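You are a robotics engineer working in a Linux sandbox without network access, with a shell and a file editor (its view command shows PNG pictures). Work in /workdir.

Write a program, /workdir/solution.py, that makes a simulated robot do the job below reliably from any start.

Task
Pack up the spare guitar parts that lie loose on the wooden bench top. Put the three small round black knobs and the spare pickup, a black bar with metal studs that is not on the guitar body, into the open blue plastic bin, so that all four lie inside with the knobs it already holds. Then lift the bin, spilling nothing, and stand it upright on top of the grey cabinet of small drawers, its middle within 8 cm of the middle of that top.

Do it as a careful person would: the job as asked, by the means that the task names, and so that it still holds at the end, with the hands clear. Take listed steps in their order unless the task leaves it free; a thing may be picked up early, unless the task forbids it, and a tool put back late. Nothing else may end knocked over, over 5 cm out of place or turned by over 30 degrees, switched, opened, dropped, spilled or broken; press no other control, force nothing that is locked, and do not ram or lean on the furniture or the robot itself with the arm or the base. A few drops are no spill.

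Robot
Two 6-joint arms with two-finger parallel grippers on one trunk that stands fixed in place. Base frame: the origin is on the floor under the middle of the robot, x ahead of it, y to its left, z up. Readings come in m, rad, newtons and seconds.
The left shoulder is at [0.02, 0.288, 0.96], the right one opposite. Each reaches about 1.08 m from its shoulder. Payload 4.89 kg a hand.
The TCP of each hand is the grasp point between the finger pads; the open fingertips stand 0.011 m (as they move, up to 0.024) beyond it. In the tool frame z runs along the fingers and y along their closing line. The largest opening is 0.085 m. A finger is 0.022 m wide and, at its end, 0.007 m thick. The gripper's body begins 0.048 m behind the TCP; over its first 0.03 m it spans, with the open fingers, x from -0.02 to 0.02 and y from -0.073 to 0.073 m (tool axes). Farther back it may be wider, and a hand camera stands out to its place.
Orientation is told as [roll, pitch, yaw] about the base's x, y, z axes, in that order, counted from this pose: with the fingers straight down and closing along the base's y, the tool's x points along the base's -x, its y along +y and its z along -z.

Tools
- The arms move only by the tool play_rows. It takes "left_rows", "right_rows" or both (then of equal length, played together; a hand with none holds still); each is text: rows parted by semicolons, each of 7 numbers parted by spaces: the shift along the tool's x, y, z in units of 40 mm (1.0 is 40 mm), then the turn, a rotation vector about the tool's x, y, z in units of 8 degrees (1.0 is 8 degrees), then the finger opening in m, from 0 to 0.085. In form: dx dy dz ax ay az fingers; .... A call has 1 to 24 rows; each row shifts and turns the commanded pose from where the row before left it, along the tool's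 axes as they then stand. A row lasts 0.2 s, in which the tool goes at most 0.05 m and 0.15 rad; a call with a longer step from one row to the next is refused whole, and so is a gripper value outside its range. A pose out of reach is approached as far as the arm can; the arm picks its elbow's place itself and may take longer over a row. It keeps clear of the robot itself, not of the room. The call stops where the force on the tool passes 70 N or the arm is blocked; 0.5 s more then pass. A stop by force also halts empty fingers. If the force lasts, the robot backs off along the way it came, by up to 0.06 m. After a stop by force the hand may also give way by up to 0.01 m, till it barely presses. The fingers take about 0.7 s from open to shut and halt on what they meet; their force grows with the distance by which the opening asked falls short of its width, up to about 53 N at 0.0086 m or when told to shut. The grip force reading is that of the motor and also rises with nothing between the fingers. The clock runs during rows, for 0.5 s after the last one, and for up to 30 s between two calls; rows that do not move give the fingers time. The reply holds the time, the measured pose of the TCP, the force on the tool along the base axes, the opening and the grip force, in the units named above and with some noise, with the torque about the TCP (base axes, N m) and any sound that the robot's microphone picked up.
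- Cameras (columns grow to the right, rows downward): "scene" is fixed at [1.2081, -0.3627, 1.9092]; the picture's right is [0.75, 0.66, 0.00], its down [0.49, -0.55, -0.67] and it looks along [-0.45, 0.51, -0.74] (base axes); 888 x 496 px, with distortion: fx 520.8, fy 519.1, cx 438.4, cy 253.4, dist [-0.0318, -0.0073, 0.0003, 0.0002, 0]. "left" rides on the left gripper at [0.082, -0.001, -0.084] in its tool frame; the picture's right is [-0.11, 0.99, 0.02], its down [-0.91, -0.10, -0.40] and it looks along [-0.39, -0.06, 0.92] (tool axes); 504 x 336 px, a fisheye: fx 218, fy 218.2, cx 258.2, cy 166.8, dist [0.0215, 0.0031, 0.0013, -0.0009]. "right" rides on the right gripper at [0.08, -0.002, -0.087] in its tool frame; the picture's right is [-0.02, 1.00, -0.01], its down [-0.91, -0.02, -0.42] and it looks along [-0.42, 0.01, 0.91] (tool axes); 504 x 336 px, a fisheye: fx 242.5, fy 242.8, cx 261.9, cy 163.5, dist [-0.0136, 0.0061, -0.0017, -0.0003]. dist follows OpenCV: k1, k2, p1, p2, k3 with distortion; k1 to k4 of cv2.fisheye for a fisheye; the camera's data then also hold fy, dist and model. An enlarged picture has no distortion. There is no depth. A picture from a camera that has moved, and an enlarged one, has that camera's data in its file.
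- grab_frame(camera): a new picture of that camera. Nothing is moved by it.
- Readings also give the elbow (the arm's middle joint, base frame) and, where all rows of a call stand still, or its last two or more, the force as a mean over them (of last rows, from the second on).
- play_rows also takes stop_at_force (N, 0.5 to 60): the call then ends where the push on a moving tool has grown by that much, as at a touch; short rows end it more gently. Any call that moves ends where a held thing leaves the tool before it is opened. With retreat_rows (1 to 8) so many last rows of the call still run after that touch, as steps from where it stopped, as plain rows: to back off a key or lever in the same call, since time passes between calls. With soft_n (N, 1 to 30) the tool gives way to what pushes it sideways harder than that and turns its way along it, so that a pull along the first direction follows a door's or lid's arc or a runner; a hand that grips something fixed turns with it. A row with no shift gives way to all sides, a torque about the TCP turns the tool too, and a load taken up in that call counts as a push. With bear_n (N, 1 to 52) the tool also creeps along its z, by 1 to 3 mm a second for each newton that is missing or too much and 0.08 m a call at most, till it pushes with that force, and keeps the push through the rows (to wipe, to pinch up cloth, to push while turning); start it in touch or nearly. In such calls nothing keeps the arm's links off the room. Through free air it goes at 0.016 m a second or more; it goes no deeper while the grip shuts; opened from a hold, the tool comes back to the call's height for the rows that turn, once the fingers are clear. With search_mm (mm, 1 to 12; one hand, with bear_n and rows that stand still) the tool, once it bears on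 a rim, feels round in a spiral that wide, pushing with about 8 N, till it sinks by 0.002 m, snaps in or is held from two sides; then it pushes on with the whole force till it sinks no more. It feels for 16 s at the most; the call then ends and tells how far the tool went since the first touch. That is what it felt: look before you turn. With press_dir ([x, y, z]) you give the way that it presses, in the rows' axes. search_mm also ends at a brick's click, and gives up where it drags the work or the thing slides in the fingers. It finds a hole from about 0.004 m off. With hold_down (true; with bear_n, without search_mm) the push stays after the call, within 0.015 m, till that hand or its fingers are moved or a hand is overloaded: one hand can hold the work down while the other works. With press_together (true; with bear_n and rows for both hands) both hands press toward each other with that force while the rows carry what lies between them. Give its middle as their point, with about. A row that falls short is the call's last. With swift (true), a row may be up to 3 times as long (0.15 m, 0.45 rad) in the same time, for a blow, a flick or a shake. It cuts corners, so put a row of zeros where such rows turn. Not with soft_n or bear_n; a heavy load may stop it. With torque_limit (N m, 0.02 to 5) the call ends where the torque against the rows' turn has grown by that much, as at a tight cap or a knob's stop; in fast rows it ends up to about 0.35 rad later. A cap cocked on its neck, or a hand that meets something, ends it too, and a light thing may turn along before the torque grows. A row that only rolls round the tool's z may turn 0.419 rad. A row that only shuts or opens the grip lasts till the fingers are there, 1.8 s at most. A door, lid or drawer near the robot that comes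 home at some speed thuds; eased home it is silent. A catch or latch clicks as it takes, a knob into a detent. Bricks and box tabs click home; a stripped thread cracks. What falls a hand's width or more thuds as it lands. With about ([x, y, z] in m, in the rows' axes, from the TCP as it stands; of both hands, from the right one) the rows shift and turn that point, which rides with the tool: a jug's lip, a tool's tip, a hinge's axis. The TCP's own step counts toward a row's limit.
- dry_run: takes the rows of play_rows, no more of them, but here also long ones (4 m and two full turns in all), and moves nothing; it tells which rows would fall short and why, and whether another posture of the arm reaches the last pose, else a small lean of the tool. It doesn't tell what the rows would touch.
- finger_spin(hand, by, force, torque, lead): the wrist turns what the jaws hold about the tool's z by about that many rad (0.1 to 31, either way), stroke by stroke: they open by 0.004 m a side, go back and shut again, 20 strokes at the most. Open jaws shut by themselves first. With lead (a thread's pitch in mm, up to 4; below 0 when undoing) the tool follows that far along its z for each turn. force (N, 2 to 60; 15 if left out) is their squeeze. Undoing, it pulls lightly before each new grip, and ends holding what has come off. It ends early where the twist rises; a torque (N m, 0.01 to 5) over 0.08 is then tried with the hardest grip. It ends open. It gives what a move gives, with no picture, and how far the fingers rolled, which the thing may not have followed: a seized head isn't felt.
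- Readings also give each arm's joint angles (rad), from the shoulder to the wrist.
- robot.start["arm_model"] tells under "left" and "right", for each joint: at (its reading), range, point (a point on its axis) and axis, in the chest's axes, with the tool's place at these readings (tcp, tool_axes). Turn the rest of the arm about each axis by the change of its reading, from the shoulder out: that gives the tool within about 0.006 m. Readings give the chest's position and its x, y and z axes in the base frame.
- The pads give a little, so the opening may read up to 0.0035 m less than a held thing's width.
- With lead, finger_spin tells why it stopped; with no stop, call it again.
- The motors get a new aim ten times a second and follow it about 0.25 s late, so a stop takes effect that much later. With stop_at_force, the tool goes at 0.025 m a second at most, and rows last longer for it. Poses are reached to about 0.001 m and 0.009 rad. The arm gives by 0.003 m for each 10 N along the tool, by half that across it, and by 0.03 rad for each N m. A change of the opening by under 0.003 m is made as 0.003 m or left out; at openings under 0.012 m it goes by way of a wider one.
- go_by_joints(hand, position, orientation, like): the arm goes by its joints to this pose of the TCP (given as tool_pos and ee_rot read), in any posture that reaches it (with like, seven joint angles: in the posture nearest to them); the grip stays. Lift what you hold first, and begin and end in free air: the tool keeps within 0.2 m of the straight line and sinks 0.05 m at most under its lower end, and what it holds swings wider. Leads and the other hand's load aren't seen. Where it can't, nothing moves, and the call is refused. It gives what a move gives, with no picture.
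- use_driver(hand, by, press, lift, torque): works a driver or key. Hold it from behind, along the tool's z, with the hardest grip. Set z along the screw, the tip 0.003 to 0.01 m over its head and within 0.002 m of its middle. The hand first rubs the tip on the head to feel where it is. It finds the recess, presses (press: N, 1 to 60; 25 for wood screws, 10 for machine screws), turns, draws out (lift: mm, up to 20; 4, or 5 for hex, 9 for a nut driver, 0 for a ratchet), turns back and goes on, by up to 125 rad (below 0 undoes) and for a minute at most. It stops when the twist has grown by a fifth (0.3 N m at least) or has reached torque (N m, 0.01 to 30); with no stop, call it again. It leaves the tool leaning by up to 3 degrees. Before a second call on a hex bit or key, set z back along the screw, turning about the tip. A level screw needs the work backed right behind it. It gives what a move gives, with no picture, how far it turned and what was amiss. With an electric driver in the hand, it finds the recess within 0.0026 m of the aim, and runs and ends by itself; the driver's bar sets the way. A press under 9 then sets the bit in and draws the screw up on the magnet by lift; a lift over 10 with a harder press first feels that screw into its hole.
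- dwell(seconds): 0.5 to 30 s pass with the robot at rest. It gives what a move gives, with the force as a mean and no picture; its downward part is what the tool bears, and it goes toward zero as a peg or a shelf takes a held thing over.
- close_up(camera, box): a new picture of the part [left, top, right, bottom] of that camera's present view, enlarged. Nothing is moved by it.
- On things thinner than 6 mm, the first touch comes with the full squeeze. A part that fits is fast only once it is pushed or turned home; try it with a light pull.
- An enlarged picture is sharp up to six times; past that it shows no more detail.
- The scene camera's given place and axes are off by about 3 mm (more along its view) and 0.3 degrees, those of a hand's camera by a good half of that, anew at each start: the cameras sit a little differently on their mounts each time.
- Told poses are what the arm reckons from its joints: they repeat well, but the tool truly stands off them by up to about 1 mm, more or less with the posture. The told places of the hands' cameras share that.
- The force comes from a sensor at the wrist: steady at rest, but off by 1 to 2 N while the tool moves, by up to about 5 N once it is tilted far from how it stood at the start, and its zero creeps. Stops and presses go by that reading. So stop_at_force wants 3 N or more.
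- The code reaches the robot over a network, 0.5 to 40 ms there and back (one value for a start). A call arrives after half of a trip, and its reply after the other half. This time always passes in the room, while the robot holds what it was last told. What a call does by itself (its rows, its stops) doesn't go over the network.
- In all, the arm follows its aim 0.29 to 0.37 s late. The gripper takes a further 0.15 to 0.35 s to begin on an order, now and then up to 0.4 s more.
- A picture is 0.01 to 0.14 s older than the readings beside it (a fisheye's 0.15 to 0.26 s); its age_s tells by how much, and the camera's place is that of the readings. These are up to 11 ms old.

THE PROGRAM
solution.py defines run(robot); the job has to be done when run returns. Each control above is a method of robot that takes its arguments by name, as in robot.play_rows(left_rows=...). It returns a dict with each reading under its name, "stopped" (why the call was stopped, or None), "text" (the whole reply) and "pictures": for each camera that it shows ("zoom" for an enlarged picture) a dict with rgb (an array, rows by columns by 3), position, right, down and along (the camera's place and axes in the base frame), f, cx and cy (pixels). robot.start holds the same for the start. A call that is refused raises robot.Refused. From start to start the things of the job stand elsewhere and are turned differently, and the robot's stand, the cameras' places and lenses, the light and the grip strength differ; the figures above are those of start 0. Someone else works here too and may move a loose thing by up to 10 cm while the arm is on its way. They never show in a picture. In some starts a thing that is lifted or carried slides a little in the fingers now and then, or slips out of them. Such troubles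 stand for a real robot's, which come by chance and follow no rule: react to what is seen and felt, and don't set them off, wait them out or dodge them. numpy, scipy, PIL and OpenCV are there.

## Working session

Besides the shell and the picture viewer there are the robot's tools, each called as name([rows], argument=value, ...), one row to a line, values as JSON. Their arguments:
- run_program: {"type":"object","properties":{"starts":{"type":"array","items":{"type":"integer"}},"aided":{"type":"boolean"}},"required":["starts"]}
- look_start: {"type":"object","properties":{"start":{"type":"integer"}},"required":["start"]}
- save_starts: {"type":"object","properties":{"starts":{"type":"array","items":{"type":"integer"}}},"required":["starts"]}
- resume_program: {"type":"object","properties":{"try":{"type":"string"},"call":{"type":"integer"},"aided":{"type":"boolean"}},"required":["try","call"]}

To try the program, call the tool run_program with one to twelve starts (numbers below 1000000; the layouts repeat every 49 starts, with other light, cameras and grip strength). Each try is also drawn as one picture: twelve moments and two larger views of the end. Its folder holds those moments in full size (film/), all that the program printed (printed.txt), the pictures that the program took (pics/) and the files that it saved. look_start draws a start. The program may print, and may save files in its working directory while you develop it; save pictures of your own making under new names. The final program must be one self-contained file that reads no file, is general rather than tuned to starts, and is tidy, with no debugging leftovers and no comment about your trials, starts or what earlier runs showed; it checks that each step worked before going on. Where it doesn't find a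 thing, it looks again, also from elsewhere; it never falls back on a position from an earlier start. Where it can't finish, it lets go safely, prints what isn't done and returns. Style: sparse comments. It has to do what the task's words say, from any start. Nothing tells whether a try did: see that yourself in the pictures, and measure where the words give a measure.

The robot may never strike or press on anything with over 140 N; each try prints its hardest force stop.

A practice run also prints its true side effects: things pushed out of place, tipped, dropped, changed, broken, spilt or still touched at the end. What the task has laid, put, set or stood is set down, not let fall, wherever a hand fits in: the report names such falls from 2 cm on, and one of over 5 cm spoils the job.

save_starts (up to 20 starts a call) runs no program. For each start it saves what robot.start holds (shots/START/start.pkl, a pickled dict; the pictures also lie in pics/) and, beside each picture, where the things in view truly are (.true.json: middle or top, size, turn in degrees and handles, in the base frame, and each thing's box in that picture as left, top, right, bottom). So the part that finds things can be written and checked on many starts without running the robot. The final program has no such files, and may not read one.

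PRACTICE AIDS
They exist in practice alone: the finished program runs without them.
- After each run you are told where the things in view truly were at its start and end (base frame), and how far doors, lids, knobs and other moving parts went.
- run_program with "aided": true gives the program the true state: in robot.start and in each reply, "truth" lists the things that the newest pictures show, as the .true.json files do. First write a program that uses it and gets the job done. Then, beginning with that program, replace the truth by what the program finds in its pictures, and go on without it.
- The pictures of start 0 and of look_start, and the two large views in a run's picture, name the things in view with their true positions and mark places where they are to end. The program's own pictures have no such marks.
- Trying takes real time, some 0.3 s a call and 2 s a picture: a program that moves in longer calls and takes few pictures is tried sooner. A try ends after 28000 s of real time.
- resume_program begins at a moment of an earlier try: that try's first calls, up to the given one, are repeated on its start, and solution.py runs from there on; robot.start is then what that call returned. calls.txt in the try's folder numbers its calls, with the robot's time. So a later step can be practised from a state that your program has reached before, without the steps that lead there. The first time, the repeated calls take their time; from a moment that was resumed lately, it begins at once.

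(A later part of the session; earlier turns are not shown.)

run_program(starts=[100,101,102,103,104,105,106,107,108,109])

```text
start 100: the program ran to its end; ended at 878 s after 441 calls; force stops 0; side effects: none; picture: runs/059_start100/film.png
truly, at the start (base frame, m): control knob middle [0.457, 0.412, 0.891], turned -162.0 degrees; knob bin middle [0.845, -0.208, 0.948], turned 42.0 degrees; control knob middle [0.406, 0.161, 0.891], turned 75.0 degrees; control knob middle [0.443, 0.121, 0.891], turned 104.0 degrees; spare pickup middle [0.538, 0.158, 0.892], turned 7.0 degrees; parts cabinet top top [1.016, 0.654, 1.195], turned -44.0 degrees
truly, at the end (base frame, m): control knob middle [1.073, 0.695, 1.207], turned -109.0 degrees; knob bin middle [0.97, 0.672, 1.26], turned -99.0 degrees; control knob middle [1.055, 0.657, 1.207], turned 37.0 degrees; spare pickup middle [1.036, 0.682, 1.208], turned -110.0 degrees; dome knob middle [0.906, 0.724, 1.209], turned -99.0 degrees; barrel knob middle [0.945, 0.674, 1.206], turned 89.0 degrees; skirted knob middle [0.948, 0.715, 1.206], turned 42.0 degrees; sanding block middle [1.124, 0.57, 1.522], turned -45.0 degrees; dome knob middle [0.991, 0.671, 1.209], turned -130.0 degrees; barrel knob middle [0.987, 0.706, 1.206], turned -177.0 degrees; potentiometer middle [0.871, 0.732, 1.138], turned -44.0 degrees
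truly, parts that move: E tuning key turns from 0 (shut) to 360 (open) degrees: -0 at the start, -0 to -0 on the way, -0 at the end; A tuning key turns from 0 (shut) to 360 (open) degrees: -0 at the start, -0 to -0 on the way, -0 at the end; D tuning key turns from 0 (shut) to 360 (open) degrees: -0 at the start, -0 to -0 on the way, -0 at the end; G tuning key turns from 0 (shut) to 360 (open) degrees: -0 at the start, -0 to -0 on the way, -0 at the end; winder crank turns from 0 (shut) to 360 (open) degrees: 0 at the start, 0 to 0 on the way, 0 at the end; winder bobbin turns from 0 (shut) to 360 (open) degrees: 0 at the start, 0 to 0 on the way, 0 at the end; top left parts cabinet drawer slides from 0 (shut) to 130 (open) mm: 0 at the start, 0 to 0 on the way, 0 at the end; top second parts cabinet drawer slides from 0 (shut) to 130 (open) mm: 0 at the start, 0 to 0 on the way, 0 at the end
Setback: what the right hand held has slipped out.
Setback: the knob has not arrived in the bin.
Setback: what the right hand held has slipped out.
Setback: the knob has not arrived in the bin.
Setback: what the right hand held has slipped out.
Setback: the pickup has not arrived in the bin.
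The bin is packed and stands on the cabinet.

start 101: the program ran to its end; ended at 479 s after 222 calls; force stops 0; side effects: none; picture: runs/059_start101/film.png
truly, at the start (base frame, m): control knob middle [0.497, 0.426, 0.89], turned 94.0 degrees; knob bin middle [0.676, -0.186, 0.947], turned -122.0 degrees; control knob middle [0.496, 0.036, 0.89], turned 127.0 degrees; control knob middle [0.409, -0.057, 0.89], turned 90.0 degrees; spare pickup middle [0.48, 0.13, 0.891], turned -121.0 degrees; parts cabinet top top [1.043, 0.611, 1.196], turned -47.0 degrees
truly, at the end (base frame, m): control knob middle [1.094, 0.588, 1.209], turned 92.0 degrees; knob bin middle [0.993, 0.621, 1.262], turned -97.0 degrees; control knob middle [1.098, 0.617, 1.209], turned -124.0 degrees; control knob middle [1.101, 0.641, 1.209], turned -142.0 degrees; spare pickup middle [1.068, 0.606, 1.21], turned -97.0 degrees; parts cabinet top top [1.043, 0.611, 1.196], turned -47.0 degrees; sanding block middle [1.147, 0.521, 1.526], turned -48.0 degrees; dome knob middle [1.038, 0.628, 1.21], turned 57.0 degrees; potentiometer middle [0.901, 0.697, 1.14], turned -47.0 degrees; barrel knob middle [1.031, 0.65, 1.207], turned -82.0 degrees; skirted knob middle [1.049, 0.583, 1.208], turned -80.0 degrees; skirted knob middle [1.032, 0.676, 1.208], turned -106.0 degrees
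truly, parts that move: E tuning key turns from 0 (shut) to 360 (open) degrees: -0 at the start, -0 to -0 on the way, -0 at the end; A tuning key turns from 0 (shut) to 360 (open) degrees: -0 at the start, -0 to -0 on the way, -0 at the end; D tuning key turns from 0 (shut) to 360 (open) degrees: -0 at the start, -0 to -0 on the way, -0 at the end; G tuning key turns from 0 (shut) to 360 (open) degrees: -0 at the start, -0 to -0 on the way, -0 at the end; winder crank turns from 0 (shut) to 360 (open) degrees: 0 at the start, 0 to 0 on the way, 0 at the end; winder bobbin turns from 0 (shut) to 360 (open) degrees: 0 at the start, 0 to 0 on the way, 0 at the end; top left parts cabinet drawer slides from 0 (shut) to 131 (open) mm: 0 at the start, 0 to 0 on the way, 0 at the end; top third parts cabinet drawer slides from 0 (shut) to 131 (open) mm: 0 at the start, 0 to 0 on the way, 0 at the end
Setback: the bin did not arrive over its place.
The bin is packed and stands on the cabinet.

start 102: the program ran to its end; ended at 409 s after 187 calls; force stops 0; side effects: none; picture: runs/059_start102/film.png
truly, at the start (base frame, m): control knob middle [0.393, 0.201, 0.912], turned -117.0 degrees; knob bin middle [0.825, -0.171, 0.97], turned -157.0 degrees; control knob middle [0.395, 0.356, 0.912], turned -92.0 degrees; control knob middle [0.493, 0.257, 0.912], turned -64.0 degrees; spare pickup middle [0.512, 0.101, 0.913], turned -106.0 degrees; parts cabinet top top [0.981, 0.756, 1.22], turned -40.0 degrees
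truly, at the end (base frame, m): control knob middle [1.071, 0.794, 1.233], turned 49.0 degrees; knob bin middle [0.966, 0.735, 1.286], turned -90.0 degrees; control knob middle [1.052, 0.705, 1.233], turned 116.0 degrees; control knob middle [1.071, 0.732, 1.233], turned -110.0 degrees; spare pickup middle [1.033, 0.754, 1.234], turned 88.0 degrees; parts cabinet top top [0.981, 0.756, 1.22], turned -40.0 degrees; skirted knob middle [0.887, 0.731, 1.232], turned -43.0 degrees; dome knob middle [0.893, 0.777, 1.234], turned -90.0 degrees; dome knob middle [0.931, 0.697, 1.234], turned 145.0 degrees; barrel knob middle [0.94, 0.734, 1.231], turned 98.0 degrees; skirted knob middle [0.937, 0.774, 1.232], turned 51.0 degrees; sanding block middle [1.096, 0.68, 1.552], turned -41.0 degrees; skirted knob middle [0.986, 0.695, 1.232], turned -74.0 degrees; potentiometer middle [0.828, 0.824, 1.163], turned -40.0 degrees; dome knob middle [0.987, 0.737, 1.234], turned -121.0 degrees; barrel knob middle [0.978, 0.772, 1.231], turned -168.0 degrees
truly, parts that move: E tuning key turns from 0 (shut) to 360 (open) degrees: -0 at the start, -0 to -0 on the way, -0 at the end; A tuning key turns from 0 (shut) to 360 (open) degrees: -0 at the start, -0 to -0 on the way, -0 at the end; D tuning key turns from 0 (shut) to 360 (open) degrees: -0 at the start, -0 to -0 on the way, -0 at the end; G tuning key turns from 0 (shut) to 360 (open) degrees: -0 at the start, -0 to -0 on the way, -0 at the end; winder crank turns from 0 (shut) to 360 (open) degrees: 0 at the start, 0 to 0 on the way, 0 at the end; winder bobbin turns from 0 (shut) to 360 (open) degrees: 0 at the start, 0 to 0 on the way, 0 at the end; top left parts cabinet drawer slides from 0 (shut) to 132 (open) mm: 0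 at the start, 0 to 0 on the way, 0 at the end; top second parts cabinet drawer slides from 0 (shut) to 132 (open) mm: 0 at the start, 0 to 0 on the way, 0 at the end
The bin is packed and stands on the cabinet.

start 103: the program ran to its end; ended at 585 s after 290 calls; force stops 0; side effects: none; picture: runs/059_start103/film.png
truly, at the start (base frame, m): control knob middle [0.274, 0.177, 0.805], turned 142.0 degrees; knob bin middle [0.797, -0.169, 0.856], turned -34.0 degrees; control knob middle [0.399, 0.297, 0.805], turned -123.0 degrees; control knob middle [0.475, 0.17, 0.805], turned 22.0 degrees; spare pickup middle [0.543, 0.143, 0.806], turned 66.0 degrees; parts cabinet top top [0.961, 0.645, 1.076], turned -42.0 degrees
truly, at the end (base frame, m): control knob middle [0.888, 0.688, 1.087], turned 78.0 degrees; knob bin middle [0.944, 0.625, 1.134], turned 68.0 degrees; control knob middle [0.868, 0.654, 1.087], turned 29.0 degrees; spare pickup middle [0.906, 0.63, 1.088], turned 82.0 degrees; parts cabinet top top [0.961, 0.645, 1.076], turned -42.0 degrees; sanding block middle [1.06, 0.574, 1.369], turned -43.0 degrees; dome knob middle [0.93, 0.63, 1.089], turned 38.0 degrees; skirted knob middle [0.941, 0.664, 1.086], turned 85.0 degrees; potentiometer middle [0.829, 0.709, 1.026], turned -42.0 degrees; barrel knob middle [0.965, 0.617, 1.086], turned -103.0 degrees; cap middle [0.436, 0.688, 1.018], turned 16.0 degrees; top left parts cabinet drawer middle [0.857, 0.732, 1.028], slid to 0.0 (shut 0.0, open 0.116)
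truly, parts that move: E tuning key turns from 0 (shut) to 360 (open) degrees: -0 at the start, -0 to -0 on the way, -0 at the end; A tuning key turns from 0 (shut) to 360 (open) degrees: -0 at the start, -0 to -0 on the way, -0 at the end; D tuning key turns from 0 (shut) to 360 (open) degrees: -0 at the start, -0 to -0 on the way, -0 at the end; G tuning key turns from 0 (shut) to 360 (open) degrees: -0 at the start, -0 to -0 on the way, -0 at the end; winder crank turns from 0 (shut) to 360 (open) degrees: 0 at the start, 0 to 0 on the way, 0 at the end; top left parts cabinet drawer slides from 0 (shut) to 116 (open) mm: 0 at the start, 0 to 0 on the way, 0 at the end; winder bobbin turns from 0 (shut) to 360 (open) degrees: 0 at the start, 0 to 0 on the way, 0 at the end; top second parts cabinet drawer slides from 0 (shut) to 116 (open) mm: 0 at the start, 0 to 0 on the way, 0 at the end
Setback: the knob was not gripped.
Setback: what the right hand held has slipped out.
Setback: the knob has not arrived in the bin.
The bin is packed and stands on the cabinet.

start 104: the program ran to its end; ended at 397 s after 197 calls; force stops 0; side effects: pressed on bench with the arm or base; picture: runs/059_start104/film.png
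truly, at the start (base frame, m): control knob middle [0.445, 0.083, 0.922], turned 98.0 degrees; knob bin middle [0.702, -0.097, 0.981], turned -35.0 degrees; control knob middle [0.37, 0.107, 0.922], turned 101.0 degrees; control knob middle [0.444, 0.196, 0.922], turned -116.0 degrees; spare pickup middle [0.501, -0.068, 0.923], turned -2.0 degrees; parts cabinet top top [1.013, 0.713, 1.236], turned -45.0 degrees
truly, at the end (base frame, m): control knob middle [0.907, 0.672, 1.249], turned 81.0 degrees; knob bin middle [0.993, 0.693, 1.303], turned 104.0 degrees; control knob middle [0.896, 0.712, 1.249], turned 104.0 degrees; control knob middle [0.919, 0.64, 1.249], turned -34.0 degrees; spare pickup middle [0.951, 0.663, 1.25], turned 102.0 degrees; winder crank middle [0.739, 0.532, 1.075], turned to 0.0 degrees (shut 0.0, open 360.0); winder bobbin middle [0.66, 0.611, 1.032], turned to 0.0 degrees (shut 0.0, open 360.0); cap middle [0.405, 0.776, 1.173], turned -94.0 degrees; dome knob middle [0.973, 0.686, 1.25], turned 73.0 degrees; barrel knob middle [0.991, 0.654, 1.247], turned 26.0 degrees; skirted knob middle [0.964, 0.728, 1.248], turned 120.0 degrees
truly, parts that move: E tuning key turns from 0 (shut) to 360 (open) degrees: -0 at the start, -0 to -0 on the way, -0 at the end; A tuning key turns from 0 (shut) to 360 (open) degrees: -0 at the start, -0 to -0 on the way, -0 at the end; D tuning key turns from 0 (shut) to 360 (open) degrees: -0 at the start, -0 to -0 on the way, -0 at the end; G tuning key turns from 0 (shut) to 360 (open) degrees: -0 at the start, -0 to -0 on the way, -0 at the end; winder crank turns from 0 (shut) to 360 (open) degrees: 0 at the start, 0 to 0 on the way, 0 at the end; winder bobbin turns from 0 (shut) to 360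 (open) degrees: 0 at the start, 0 to 0 on the way, 0 at the end; top third parts cabinet drawer slides from 0 (shut) to 134 (open) mm: 0 at the start, 0 to 0 on the way, 0 at the end
Setback: the left arm was stopped on its way.
Setback: the left arm was stopped on its way.
Setback: the left arm was stopped on its way.
Setback: the left arm was stopped on its way.
Setback: the left arm was stopped on its way.
Setback: the left arm was stopped on its way.
Setback: the left arm was stopped on its way.
Not done: the bin does not stand in the middle of the cabinet's top.

start 105: the program ran to its end; ended at 414 s after 211 calls; force stops 0; side effects: none; picture: runs/059_start105/film.png
truly, at the start (base frame, m): control knob middle [0.327, 0.054, 0.895], turned -140.0 degrees; knob bin middle [0.605, -0.175, 0.952], turned -64.0 degrees; control knob middle [0.256, 0.194, 0.895], turned 117.0 degrees; control knob middle [0.407, -0.066, 0.895], turned 169.0 degrees; spare pickup middle [0.546, 0.055, 0.896], turned 40.0 degrees; parts cabinet top top [0.989, 0.621, 1.201], turned -47.0 degrees
truly, at the end (base frame, m): knob bin middle [0.963, 0.625, 1.267], turned 79.0 degrees; control knob middle [0.878, 0.701, 1.214], turned 163.0 degrees; spare pickup middle [0.902, 0.657, 1.215], turned -100.0 degrees; skirted knob middle [0.952, 0.667, 1.213], turned 94.0 degrees; sanding block middle [1.093, 0.532, 1.531], turned -48.0 degrees; potentiometer middle [0.846, 0.707, 1.143], turned -47.0 degrees; barrel knob middle [0.988, 0.621, 1.212], turned -94.0 degrees
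truly, parts that move: E tuning key turns from 0 (shut) to 360 (open) degrees: -0 at the start, -0 to -0 on the way, -0 at the end; A tuning key turns from 0 (shut) to 360 (open) degrees: -0 at the start, -0 to -0 on the way, -0 at the end; D tuning key turns from 0 (shut) to 360 (open) degrees: -0 at the start, -0 to -0 on the way, -0 at the end; G tuning key turns from 0 (shut) to 360 (open) degrees: -0 at the start, -0 to -0 on the way, -0 at the end; winder crank turns from 0 (shut) to 360 (open) degrees: 0 at the start, 0 to 0 on the way, 0 at the end; winder bobbin turns from 0 (shut) to 360 (open) degrees: 0 at the start, 0 to 0 on the way, 0 at the end; top left parts cabinet drawer slides from 0 (shut) to 131 (open) mm: 0 at the start, 0 to 0 on the way, 0 at the end; top second parts cabinet drawer slides from 0 (shut) to 131 (open) mm: 0 at the start, 0 to 0 on the way, 0 at the end
Setback: the knob was not gripped.
The bin is packed and stands on the cabinet.

start 106: the program ran to its end; ended at 561 s after 292 calls; force stops 0; side effects: none; picture: runs/059_start106/film.png
truly, at the start (base frame, m): control knob middle [0.395, 0.13, 0.915], turned 168.0 degrees; knob bin middle [0.627, -0.236, 0.973], turned 32.0 degrees; control knob middle [0.377, 0.269, 0.915], turned 179.0 degrees; control knob middle [0.471, -0.002, 0.915], turned -89.0 degrees; spare pickup middle [0.364, 0.004, 0.916], turned 94.0 degrees; parts cabinet top top [0.98, 0.661, 1.224], turned -45.0 degrees
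truly, at the end (base frame, m): knob bin middle [0.984, 0.663, 1.29], turned 79.0 degrees; sanding block middle [1.087, 0.573, 1.556], turned -46.0 degrees; potentiometer middle [0.834, 0.743, 1.166], turned -45.0 degrees
truly, parts that move: E tuning key turns from 0 (shut) to 360 (open) degrees: -0 at the start, -0 to -0 on the way, -0 at the end; A tuning key turns from 0 (shut) to 360 (open) degrees: -0 at the start, -0 to -0 on the way, -0 at the end; D tuning key turns from 0 (shut) to 360 (open) degrees: -0 at the start, -0 to -0 on the way, -0 at the end; G tuning key turns from 0 (shut) to 360 (open) degrees: -0 at the start, -0 to -0 on the way, -0 at the end; winder crank turns from 0 (shut) to 360 (open) degrees: 0 at the start, 0 to 0 on the way, 0 at the end; winder bobbin turns from 0 (shut) to 360 (open) degrees: 0 at the start, 0 to 0 on the way, 0 at the end; top left parts cabinet drawer slides from 0 (shut) to 132 (open) mm: 0 at the start, 0 to 0 on the way, 0 at the end; top second parts cabinet drawer slides from 0 (shut) to 132 (open) mm: 0 at the start, 0 to 0 on the way, 0 at the end
Setback: the knob was not gripped.
Setback: what the right hand held has slipped out.
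Setback: the knob has not arrived in the bin.
The bin is packed and stands on the cabinet.

start 107: the program ran to its end; ended at 477 s after 234 calls; force stops 0; side effects: none; picture: runs/059_start107/film.png
truly, at the start (base frame, m): control knob middle [0.383, 0.077, 0.911], turned 101.0 degrees; knob bin middle [0.634, -0.154, 0.969], turned 132.0 degrees; control knob middle [0.215, 0.25, 0.911], turned -40.0 degrees; control knob middle [0.442, 0.185, 0.911], turned -135.0 degrees; spare pickup middle [0.485, 0.087, 0.912], turned 85.0 degrees; parts cabinet top top [1.01, 0.62, 1.22], turned -50.0 degrees
truly, at the end (base frame, m): control knob middle [1.083, 0.618, 1.233], turned -109.0 degrees; knob bin middle [0.991, 0.603, 1.286], turned -80.0 degrees; control knob middle [1.071, 0.658, 1.233], turned -166.0 degrees; control knob middle [1.084, 0.571, 1.233], turned 165.0 degrees; spare pickup middle [1.049, 0.597, 1.234], turned 101.0 degrees; parts cabinet top top [1.01, 0.62, 1.22], turned -50.0 degrees; barrel knob middle [0.913, 0.552, 1.231], turned 14.0 degrees; skirted knob middle [0.913, 0.585, 1.232], turned -33.0 degrees; dome knob middle [0.963, 0.56, 1.235], turned 155.0 degrees; barrel knob middle [0.966, 0.597, 1.231], turned 108.0 degrees; sanding block middle [1.11, 0.524, 1.552], turned -51.0 degrees; skirted knob middle [0.956, 0.636, 1.232], turned 61.0 degrees; skirted knob middle [1.017, 0.567, 1.232], turned -64.0 degrees; dome knob middle [1.01, 0.609, 1.235], turned -113.0 degrees; barrel knob middle [0.996, 0.642, 1.231], turned -158.0 degrees
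truly, parts that move: E tuning key turns from 0 (shut) to 360 (open) degrees: -0 at the start, -0 to -0 on the way, -0 at the end; A tuning key turns from 0 (shut) to 360 (open) degrees: -0 at the start, -0 to -0 on the way, -0 at the end; D tuning key turns from 0 (shut) to 360 (open) degrees: -0 at the start, -0 to -0 on the way, -0 at the end; G tuning key turns from 0 (shut) to 360 (open) degrees: -0 at the start, -0 to -0 on the way, -0 at the end; winder crank turns from 0 (shut) to 360 (open) degrees: 0 at the start, 0 to 0 on the way, 0 at the end; winder bobbin turns from 0 (shut) to 360 (open) degrees: 0 at the start, 0 to 0 on the way, 0 at the end; top third parts cabinet drawer slides from 0 (shut) to 132 (open) mm: 0 at the start, 0 to 0 on the way, 0 at the end
Setback: the knob was not gripped.
Setback: the bin is not where it was seen.
The bin is packed and stands on the cabinet.

start 108: the program ran to its end; ended at 408 s after 191 calls; force stops 0; side effects: none; picture: runs/059_start108/film.png
truly, at the start (base frame, m): control knob middle [0.415, 0.225, 0.897], turned 34.0 degrees; knob bin middle [0.766, -0.112, 0.954], turned -147.0 degrees; control knob middle [0.486, 0.173, 0.897], turned 43.0 degrees; control knob middle [0.404, 0.127, 0.897], turned -16.0 degrees; spare pickup middle [0.482, -0.026, 0.898], turned -53.0 degrees; parts cabinet top top [0.997, 0.696, 1.203], turned -42.0 degrees
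truly, at the end (base frame, m): control knob middle [1.091, 0.73, 1.216], turned -178.0 degrees; knob bin middle [0.997, 0.697, 1.269], turned -92.0 degrees; control knob middle [1.08, 0.652, 1.216], turned 126.0 degrees; control knob middle [1.088, 0.688, 1.216], turned 80.0 degrees; spare pickup middle [1.052, 0.676, 1.217], turned 89.0 degrees; parts cabinet top top [0.997, 0.696, 1.203], turned -42.0 degrees; barrel knob middle [0.911, 0.664, 1.214], turned 2.0 degrees; skirted knob middle [0.918, 0.697, 1.215], turned -45.0 degrees; dome knob middle [0.927, 0.742, 1.217], turned -92.0 degrees; dome knob middle [0.96, 0.661, 1.217], turned 143.0 degrees; barrel knob middle [0.971, 0.697, 1.214], turned 96.0 degrees; sanding block middle [1.108, 0.615, 1.534], turned -43.0 degrees; skirted knob middle [0.97, 0.737, 1.215], turned 48.0 degrees; potentiometer middle [0.847, 0.769, 1.146], turned -42.0 degrees; skirted knob middle [1.014, 0.657, 1.215], turned -76.0 degrees; top left parts cabinet drawer middle [0.88, 0.794, 1.148], slid to 0.0 (shut 0.0, open 0.131)
truly, parts that move: E tuning key turns from 0 (shut) to 360 (open) degrees: -0 at the start, -0 to -0 on the way, -0 at the end; A tuning key turns from 0 (shut) to 360 (open) degrees: -0 at the start, -0 to -0 on the way, -0 at the end; D tuning key turns from 0 (shut) to 360 (open) degrees: -0 at the start, -0 to -0 on the way, -0 at the end; G tuning key turns from 0 (shut) to 360 (open) degrees: -0 at the start, -0 to -0 on the way, -0 at the end; winder crank turns from 0 (shut) to 360 (open) degrees: 0 at the start, 0 to 0 on the way, 0 at the end; winder bobbin turns from 0 (shut) to 360 (open) degrees: 0 at the start, 0 to 0 on the way, 0 at the end; top left parts cabinet drawer slides from 0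 (shut) to 131 (open) mm: 0 at the start, 0 to 0 on the way, 0 at the end; top second parts cabinet drawer slides from 0 (shut) to 131 (open) mm: 0 at the start, 0 to 0 on the way, 0 at the end
The bin is packed and stands on the cabinet.

start 109: the program ran to its end; ended at 599 s after 341 calls; force stops 0; side effects: none; picture: runs/059_start109/film.png
truly, at the start (base frame, m): control knob middle [0.522, 0.087, 0.83], turned -106.0 degrees; knob bin middle [0.645, -0.087, 0.883], turned -2.0 degrees; control knob middle [0.534, 0.183, 0.83], turned -114.0 degrees; control knob middle [0.366, 0.03, 0.83], turned -5.0 degrees; spare pickup middle [0.458, 0.055, 0.831], turned -77.0 degrees; parts cabinet top top [0.933, 0.643, 1.112], turned -42.0 degrees
truly, at the end (base frame, m): knob bin middle [0.938, 0.644, 1.172], turned 88.0 degrees; sanding block middle [1.035, 0.568, 1.429], turned -43.0 degrees; potentiometer middle [0.795, 0.71, 1.059], turned -42.0 degrees
truly, parts that move: E tuning key turns from 0 (shut) to 360 (open) degrees: -0 at the start, -0 to -0 on the way, -0 at the end; A tuning key turns from 0 (shut) to 360 (open) degrees: -0 at the start, -0 to -0 on the way, -0 at the end; D tuning key turns from 0 (shut) to 360 (open) degrees: -0 at the start, -0 to -0 on the way, -0 at the end; G tuning key turns from 0 (shut) to 360 (open) degrees: -0 at the start, -0 to -0 on the way, -0 at the end; winder bobbin turns from 0 (shut) to 360 (open) degrees: 0 at the start, 0 to 0 on the way, 0 at the end; winder crank turns from 0 (shut) to 360 (open) degrees: 0 at the start, 0 to 0 on the way, 0 at the end; top left parts cabinet drawer slides from 0 (shut) to 121 (open) mm: 0 at the start, 0 to 0 on the way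, 0 at the end; top second parts cabinet drawer slides from 0 (shut) to 121 (open) mm: 0 at the start, 0 to 0 on the way, 0 at the end
Setback: what the right hand held has slipped out.
Setback: the knob has not arrived in the bin.
Setback: the knob was not gripped.
Setback: what the right hand held has slipped out.
Setback: the pickup has not arrived in the bin.
The bin is packed and stands on the cabinet.
```

```bash
cd /workdir && ls && ls runs | tail -15 && ls runs/059_start104 && cat runs/059_start104/printed.txt | head -40
```

```text
build.sh
dev
mont.py
pics
runs
shots
solution.py
src
start0
summ.py
view
why.sh
057_start54
057_start60
057_start66
057_start70
058_start47
059_start100
059_start101
059_start102
059_start103
059_start104
059_start105
059_start106
059_start107
059_start108
059_start109
calls.txt
film
film.png
pics
printed.txt
solution.py
Setback: the left arm was stopped on its way.
Setback: the left arm was stopped on its way.
Setback: the left arm was stopped on its way.
Setback: the left arm was stopped on its way.
Setback: the left arm was stopped on its way.
Setback: the left arm was stopped on its way.
Setback: the left arm was stopped on its way.
Not done: the bin does not stand in the middle of the cabinet's top.
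```

```bash
cd /workdir && wc -l src/*.py && cat src/30_arm.py
```

```text
   36 src/00_head.py
  169 src/10_geometry.py
  129 src/20_view.py
   84 src/21_bin.py
  102 src/22_bench.py
   62 src/23_cabinet.py
  115 src/24_parts.py
  227 src/30_arm.py
  216 src/40_plans.py
  540 src/50_job.py
 1680 total
# ---------------------------------------------------------------- the arms

Posture = namedtuple("Posture", "bearing radius spare swing twist joints")


class Arm:
    def __init__(self, robot, name):
        self.robot, self.name = robot, name
        self.side = 1 if name == "left" else -1
        self.reading = robot.start
        model = robot.start["arm_model"][name]
        point, axis = np.array(model["point"]), np.array(model["axis"])
        self.base = point[0] + robot.start["chest position"]
        self.upper_arm, self.forearm = (np.linalg.norm(np.cross(point[b] - point[a], axis[1]))
                                        for a, b in ((1, 3), (3, 4)))
        self.wrist_offset = abs((point[5] - point[0]) @ axis[1])
        self.wrist_length = abs((point[6] - point[4]) @ axis[5])
        self.hand_length = abs((model["tcp"] - point[5]) @ axis[6])
        self.pose = self.measured
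        self.opening = 0.085
        self.last_bearing = 110 * DEG
        self.posts = np.array([self.base * [1, -1, 1]])  # the feet of upright lines to keep away from
        self.unreached = []
        self.cabinet = None
        self.lens = (robot.start["pictures"][name]["position"] - self.pose[:3]) @ tool_axes(self.pose)

    @property
    def measured(self):
        roll, pitch, yaw = self.reading[self.name + "_ee_rot"]
        return np.array([*self.reading[self.name + "_tool_pos"], yaw, -pitch, roll])

    @property
    def width(self):
        return self.reading[self.name + "_width"]

    @property
    def shut_on_nothing(self):
        return self.width <= 0.001

    def outline(self, opening):
        return hand_points(opening, self.lens)

    def posture(self, poses):
        """Elbow-up inverse kinematics: the arm's bearing, its spare reach, two wrist angles and wrist points."""
        axes = tool_axes(poses)
        x, z = axes[..., 0], axes[..., 2]
        wrist = poses[..., :3] - self.hand_length * z - self.base
        radius = np.hypot(wrist[..., 0], wrist[..., 1])
        bearing = np.arctan2(wrist[..., 1], wrist[..., 0])
        bearing = bearing + self.side * np.arcsin(np.minimum(self.wrist_offset / radius, 1))
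        aside = heading(bearing + np.pi / 2)
        link = unit(np.cross(z, aside))
        forearm_end = wrist - self.wrist_length * link + self.side * self.wrist_offset * aside
        return Posture(bearing=bearing, radius=radius,
                       spare=self.upper_arm + self.forearm - np.linalg.norm(forearm_end, axis=-1),
                       swing=np.arcsin(np.clip((z * aside).sum(-1), -1, 1)),
                       twist=np.arctan2((x * np.cross(z, link)).sum(-1), -(x * link).sum(-1)),
                       joints=np.stack([wrist, wrist - self.wrist_length * link, forearm_end], -2) + self.base)

    def slack(self, poses):
        """How comfortably poses are reached, roughly in metres; negative where they are not."""
        posture = self.posture(poses)
        hand = tool_to_world(poses, np.array([0 * self.lens, self.lens]))
        to_posts = np.concatenate([hand, posture.joints], -2)[..., None, :] - self.posts
        to_posts[..., 2] = np.minimum(to_posts[..., 2], 0)
        unlike = [level_distance(poses, pose) + 0.1 * abs(wrap(poses[..., 3:] - pose[3:])).sum(-1) - 0.05
                  for pose in self.unreached[-3:]]
        return np.min([posture.spare - 0.008,
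                       0.4 * (posture.radius - 0.225),
                       level_distance(hand, self.base).min(-1) - 0.2,
                       posture.joints[..., 0, 0] - 0.16,
                       0.1 * (57 * DEG - abs(self.side * posture.swing + 5 * DEG)),
                       0.1 * (165 * DEG - abs(posture.twist)),
                       0.2 * (66 * DEG + self.side * posture.bearing),
                       0.2 * (self.last_bearing - self.side * posture.bearing),
                       np.linalg.norm(to_posts, axis=-1).min((-2, -1)) - 0.21,
                       *unlike], axis=0)

    def from_cabinet(self, poses):
        """How far hand and wrist keep in front of the cabinet, and so of the wall and its shelves."""
        if self.cabinet is None:
            return np.ones(poses.shape[:-1])
        points = np.concatenate([poses[..., None, :3], self.posture(poses).joints], -2)
        return self.cabinet.scale * (-CABINET_Y - self.cabinet.to_local(points)[..., 1]).min(-1) - 0.12

    def keep_shoulder_off(self, bench, margin):
        """Limit the outward swing where it would bring the shoulder's housing against the bench's edge."""
        depth = max(self.base[2] - bench.height - margin, 0)
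        half_width = np.sqrt(max(0.06 ** 2 - depth ** 2, 0))
        bearings = np.arange(0, 110) * DEG
        housing = (self.base + (0.197 + margin) * heading(self.side * (bearings - np.pi / 2))
                   + half_width * heading(self.side * bearings))
        self.last_bearing = bearings[(bench.from_edge(housing) > 0) & (half_width > 0)].min(initial=110 * DEG)

    @property
    def rest_pose(self):
        direction = self.side * min(25 * DEG, self.last_bearing - 27 * DEG)
        return np.array([*(self.base + 0.35 * heading(direction) + 0.5 * UP), direction, 0, 0])

    def resting_posts(self):
        """Where the hand and the upper arm rise up when the arm rests."""
        inward = heading(self.posture(self.rest_pose).bearing - self.side * np.pi / 2)
        return np.array([self.rest_pose[:3], self.base + 0.15 * inward])

    def unwound(self, pose):
        """The same pose, with the yaw that the last joint reaches without passing its limit."""
        posture = self.posture(pose)
        yaw = posture.bearing + posture.twist
        return np.array([*pose[:3], yaw + wrap(pose[3] - yaw), *pose[4:]])

    def route(self, poses, step):
        """Poses one row apart along straight legs, bent where these would leave the arm's reach."""
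        corners = [self.unwound(np.asarray(pose, float)) for pose in poses]
        path = np.vstack([np.linspace(a, b, 60) for a, b in zip(corners, corners[1:])])
        ends = self.posture(path[[0, -1]])
        for _ in range(14):
            posture = self.posture(path)
            push = (np.minimum(posture.spare - min(0.012, *ends.spare), 0)
                    - np.minimum(posture.radius - min(0.34, *ends.radius), 0))
            path[:, :3] += push[:, None] * heading(posture.bearing)
        changes = np.diff(path, axis=0)
        effort = np.maximum(np.linalg.norm(changes[:, :3], axis=1), abs(changes[:, 3:]).sum(1) / 3.2) / step
        progress = np.concatenate([[0], np.cumsum(effort + 1e-9)])
        marks = np.linspace(0, progress[-1], int(progress[-1]) + 2)
        return np.stack([np.interp(marks, progress, column) for column in path.T], 1)

    def _play(self, path, **options):
        axes = tool_axes(path)
        shifts = np.einsum("ni,nij->nj", np.diff(path[:, :3], axis=0), axes[:-1]) / 0.04
        turns = Rotation.from_matrix(np.swapaxes(axes[:-1], 1, 2) @ axes[1:]).as_rotvec() / (8 * DEG)
        rows = ";".join(" ".join(f"{value:.5f}" for value in (*shift, *turn, self.opening))
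                        for shift, turn in zip(shifts, turns))
        self.reading = self.robot.play_rows(**{self.name + "_rows": rows}, **options)
        miss = self.measured - path[-1]
        miss[3:] = wrap(miss[3:])
        arrived = not self.reading["stopped"] and abs(miss[:3]).max() < 0.006 and abs(miss[3:]).max() < 0.06
        # Rows build on the commanded pose, which the readings only show with the joints' play.
        self.pose = path[-1] + (0.25 if arrived else 1) * miss
        return arrived

    def try_go(self, *poses, step=0.04, **options):
        path = self.route([self.pose, *poses], step)
        return all(self._play(path[i:i + 25], **options) for i in range(0, len(path) - 1, 24))

    def go(self, *poses, **options):
        if self.try_go(*poses, **options):
            return
        nearly_there = not self.reading["stopped"] and np.linalg.norm(self.pose[:3] - poses[-1][:3]) < 0.02
        if nearly_there and self.try_go(poses[-1], **options):
            return
        if not self.reading["stopped"]:
            self.unreached.append(poses[-1])
            raise Setback(f"the {self.name} arm did not reach its aim")
        if "left the tool" in self.reading["stopped"]:
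            raise Setback(f"what the {self.name} hand held has slipped out")
        raise Setback(f"the {self.name} arm was stopped on its way")

    def over(self, pose, height):
        """The pose, moved up or down until the hand's lowest point is at this height."""
        return shifted(pose, UP * (height - tool_to_world(pose, self.outline(0.02))[:, 2].min()))

    def way_to(self, pose, height):
        """The corners of a way on which the whole hand keeps above this height."""
        top = max(self.over(self.pose, height)[2], self.over(pose, height)[2], self.pose[2], pose[2])
        return at_height(self.pose, top), at_height(pose, top), pose

    def way_out(self, pose, height):
        """The corners of a low way from a pose at the cabinet: up to this height, then back towards the base."""
        height = max(height, pose[2] + 0.02)
        clear = shifted(at_height(pose, height), -0.04 * heading(pose[3]))
        outside = shifted(clear, 0.3 * unit((self.base - pose[:3]) * [1, 1, 0]))
        return at_height(pose, max(height - 0.03, pose[2])), clear, outside

    def travel(self, pose, height):
        self.go(*self.way_to(pose, height))

    def feel_down(self, pose, force=4):
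        """Go down until something is touched; returns the height that was left."""
        self.try_go(pose, step=0.005, stop_at_force=force)
        return self.pose[2] - pose[2]

    def settle(self):
        """Bear down lightly with a yielding wrist, so that what has touched down on an edge comes to stand flat."""
        down = -UP @ tool_axes(self.pose)
        self._play(np.tile(self.pose, (25, 1)), bear_n=8, soft_n=3, press_dir=down.tolist())
        self.pose = self.measured

    def grip(self, opening):
        self.opening = float(np.clip(opening, 0, 0.085))
        self._play(np.tile(self.pose, (3, 1)))
        return self.width

    def upward_force(self):
        self.reading = self.robot.dwell(seconds=0.6)
        return self.reading[self.name + "_force"][2]

    def view(self, picture, held=()):
        finger = finger_points(self.width)
        clouds = [finger, finger * [1, -1, 1], combinations([-0.02, 0.02], [-0.04, 0.04], [-0.048, -0.08]), *held]
        return View(picture, [tool_to_world(self.measured, cloud) for cloud in clouds])

    def look(self, held=()):
        self.reading = self.robot.dwell(seconds=0.5)
        return self.view(self.robot.grab_frame(camera=self.name)["pictures"][self.name], held)

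    def zoom(self, target, radius):
        """An enlarged picture of the ball of this radius around the target."""
        wide = self.look()
        middle, half = wide.project(target), wide.focal[0] * np.arctan(radius / np.linalg.norm(target - wide.position))
        box = np.clip([*(middle - half), *(middle + half)], 0, np.tile(wide.clear.shape[::-1], 2) - 1)
        return self.view(self.robot.close_up(camera=self.name, box=[int(v) for v in box])["pictures"]["zoom"])

    def viewpoint(self, target, direction, distance, lowest):
        """The cost and pose of the best view of the target, past the fingers and nearly along the direction."""
        angles = combinations(np.arange(-180, 180, 15), np.arange(-50, 71, 10), np.arange(-40, 41, 10)) * DEG
        axes = rotation(angles) @ FINGERS_DOWN
        sight = axes @ [-np.sin(11 * DEG), 0, np.cos(11 * DEG)]
        poses = np.hstack([target - distance * sight - axes @ self.lens, angles])
        twist = self.posture(poses).twist
        cost = (np.arccos(np.clip(sight @ unit(direction), -1, 1)) + 0.15 * abs(angles[:, 2])
                + 0.04 * abs(twist - self.posture(self.pose).twist) + 0.02 * abs(twist)
                + 2 * np.maximum(-self.side * poses[:, 1] - 0.1 * poses[:, 0], 0))
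        too_low = tool_to_world(poses, self.outline(0.085))[..., 2].min(1) < lowest
        cost[too_low | (self.slack(poses) < 0.005) | (self.from_cabinet(poses) < 0)] = np.inf
        return cost.min(), poses[cost.argmin()]
```

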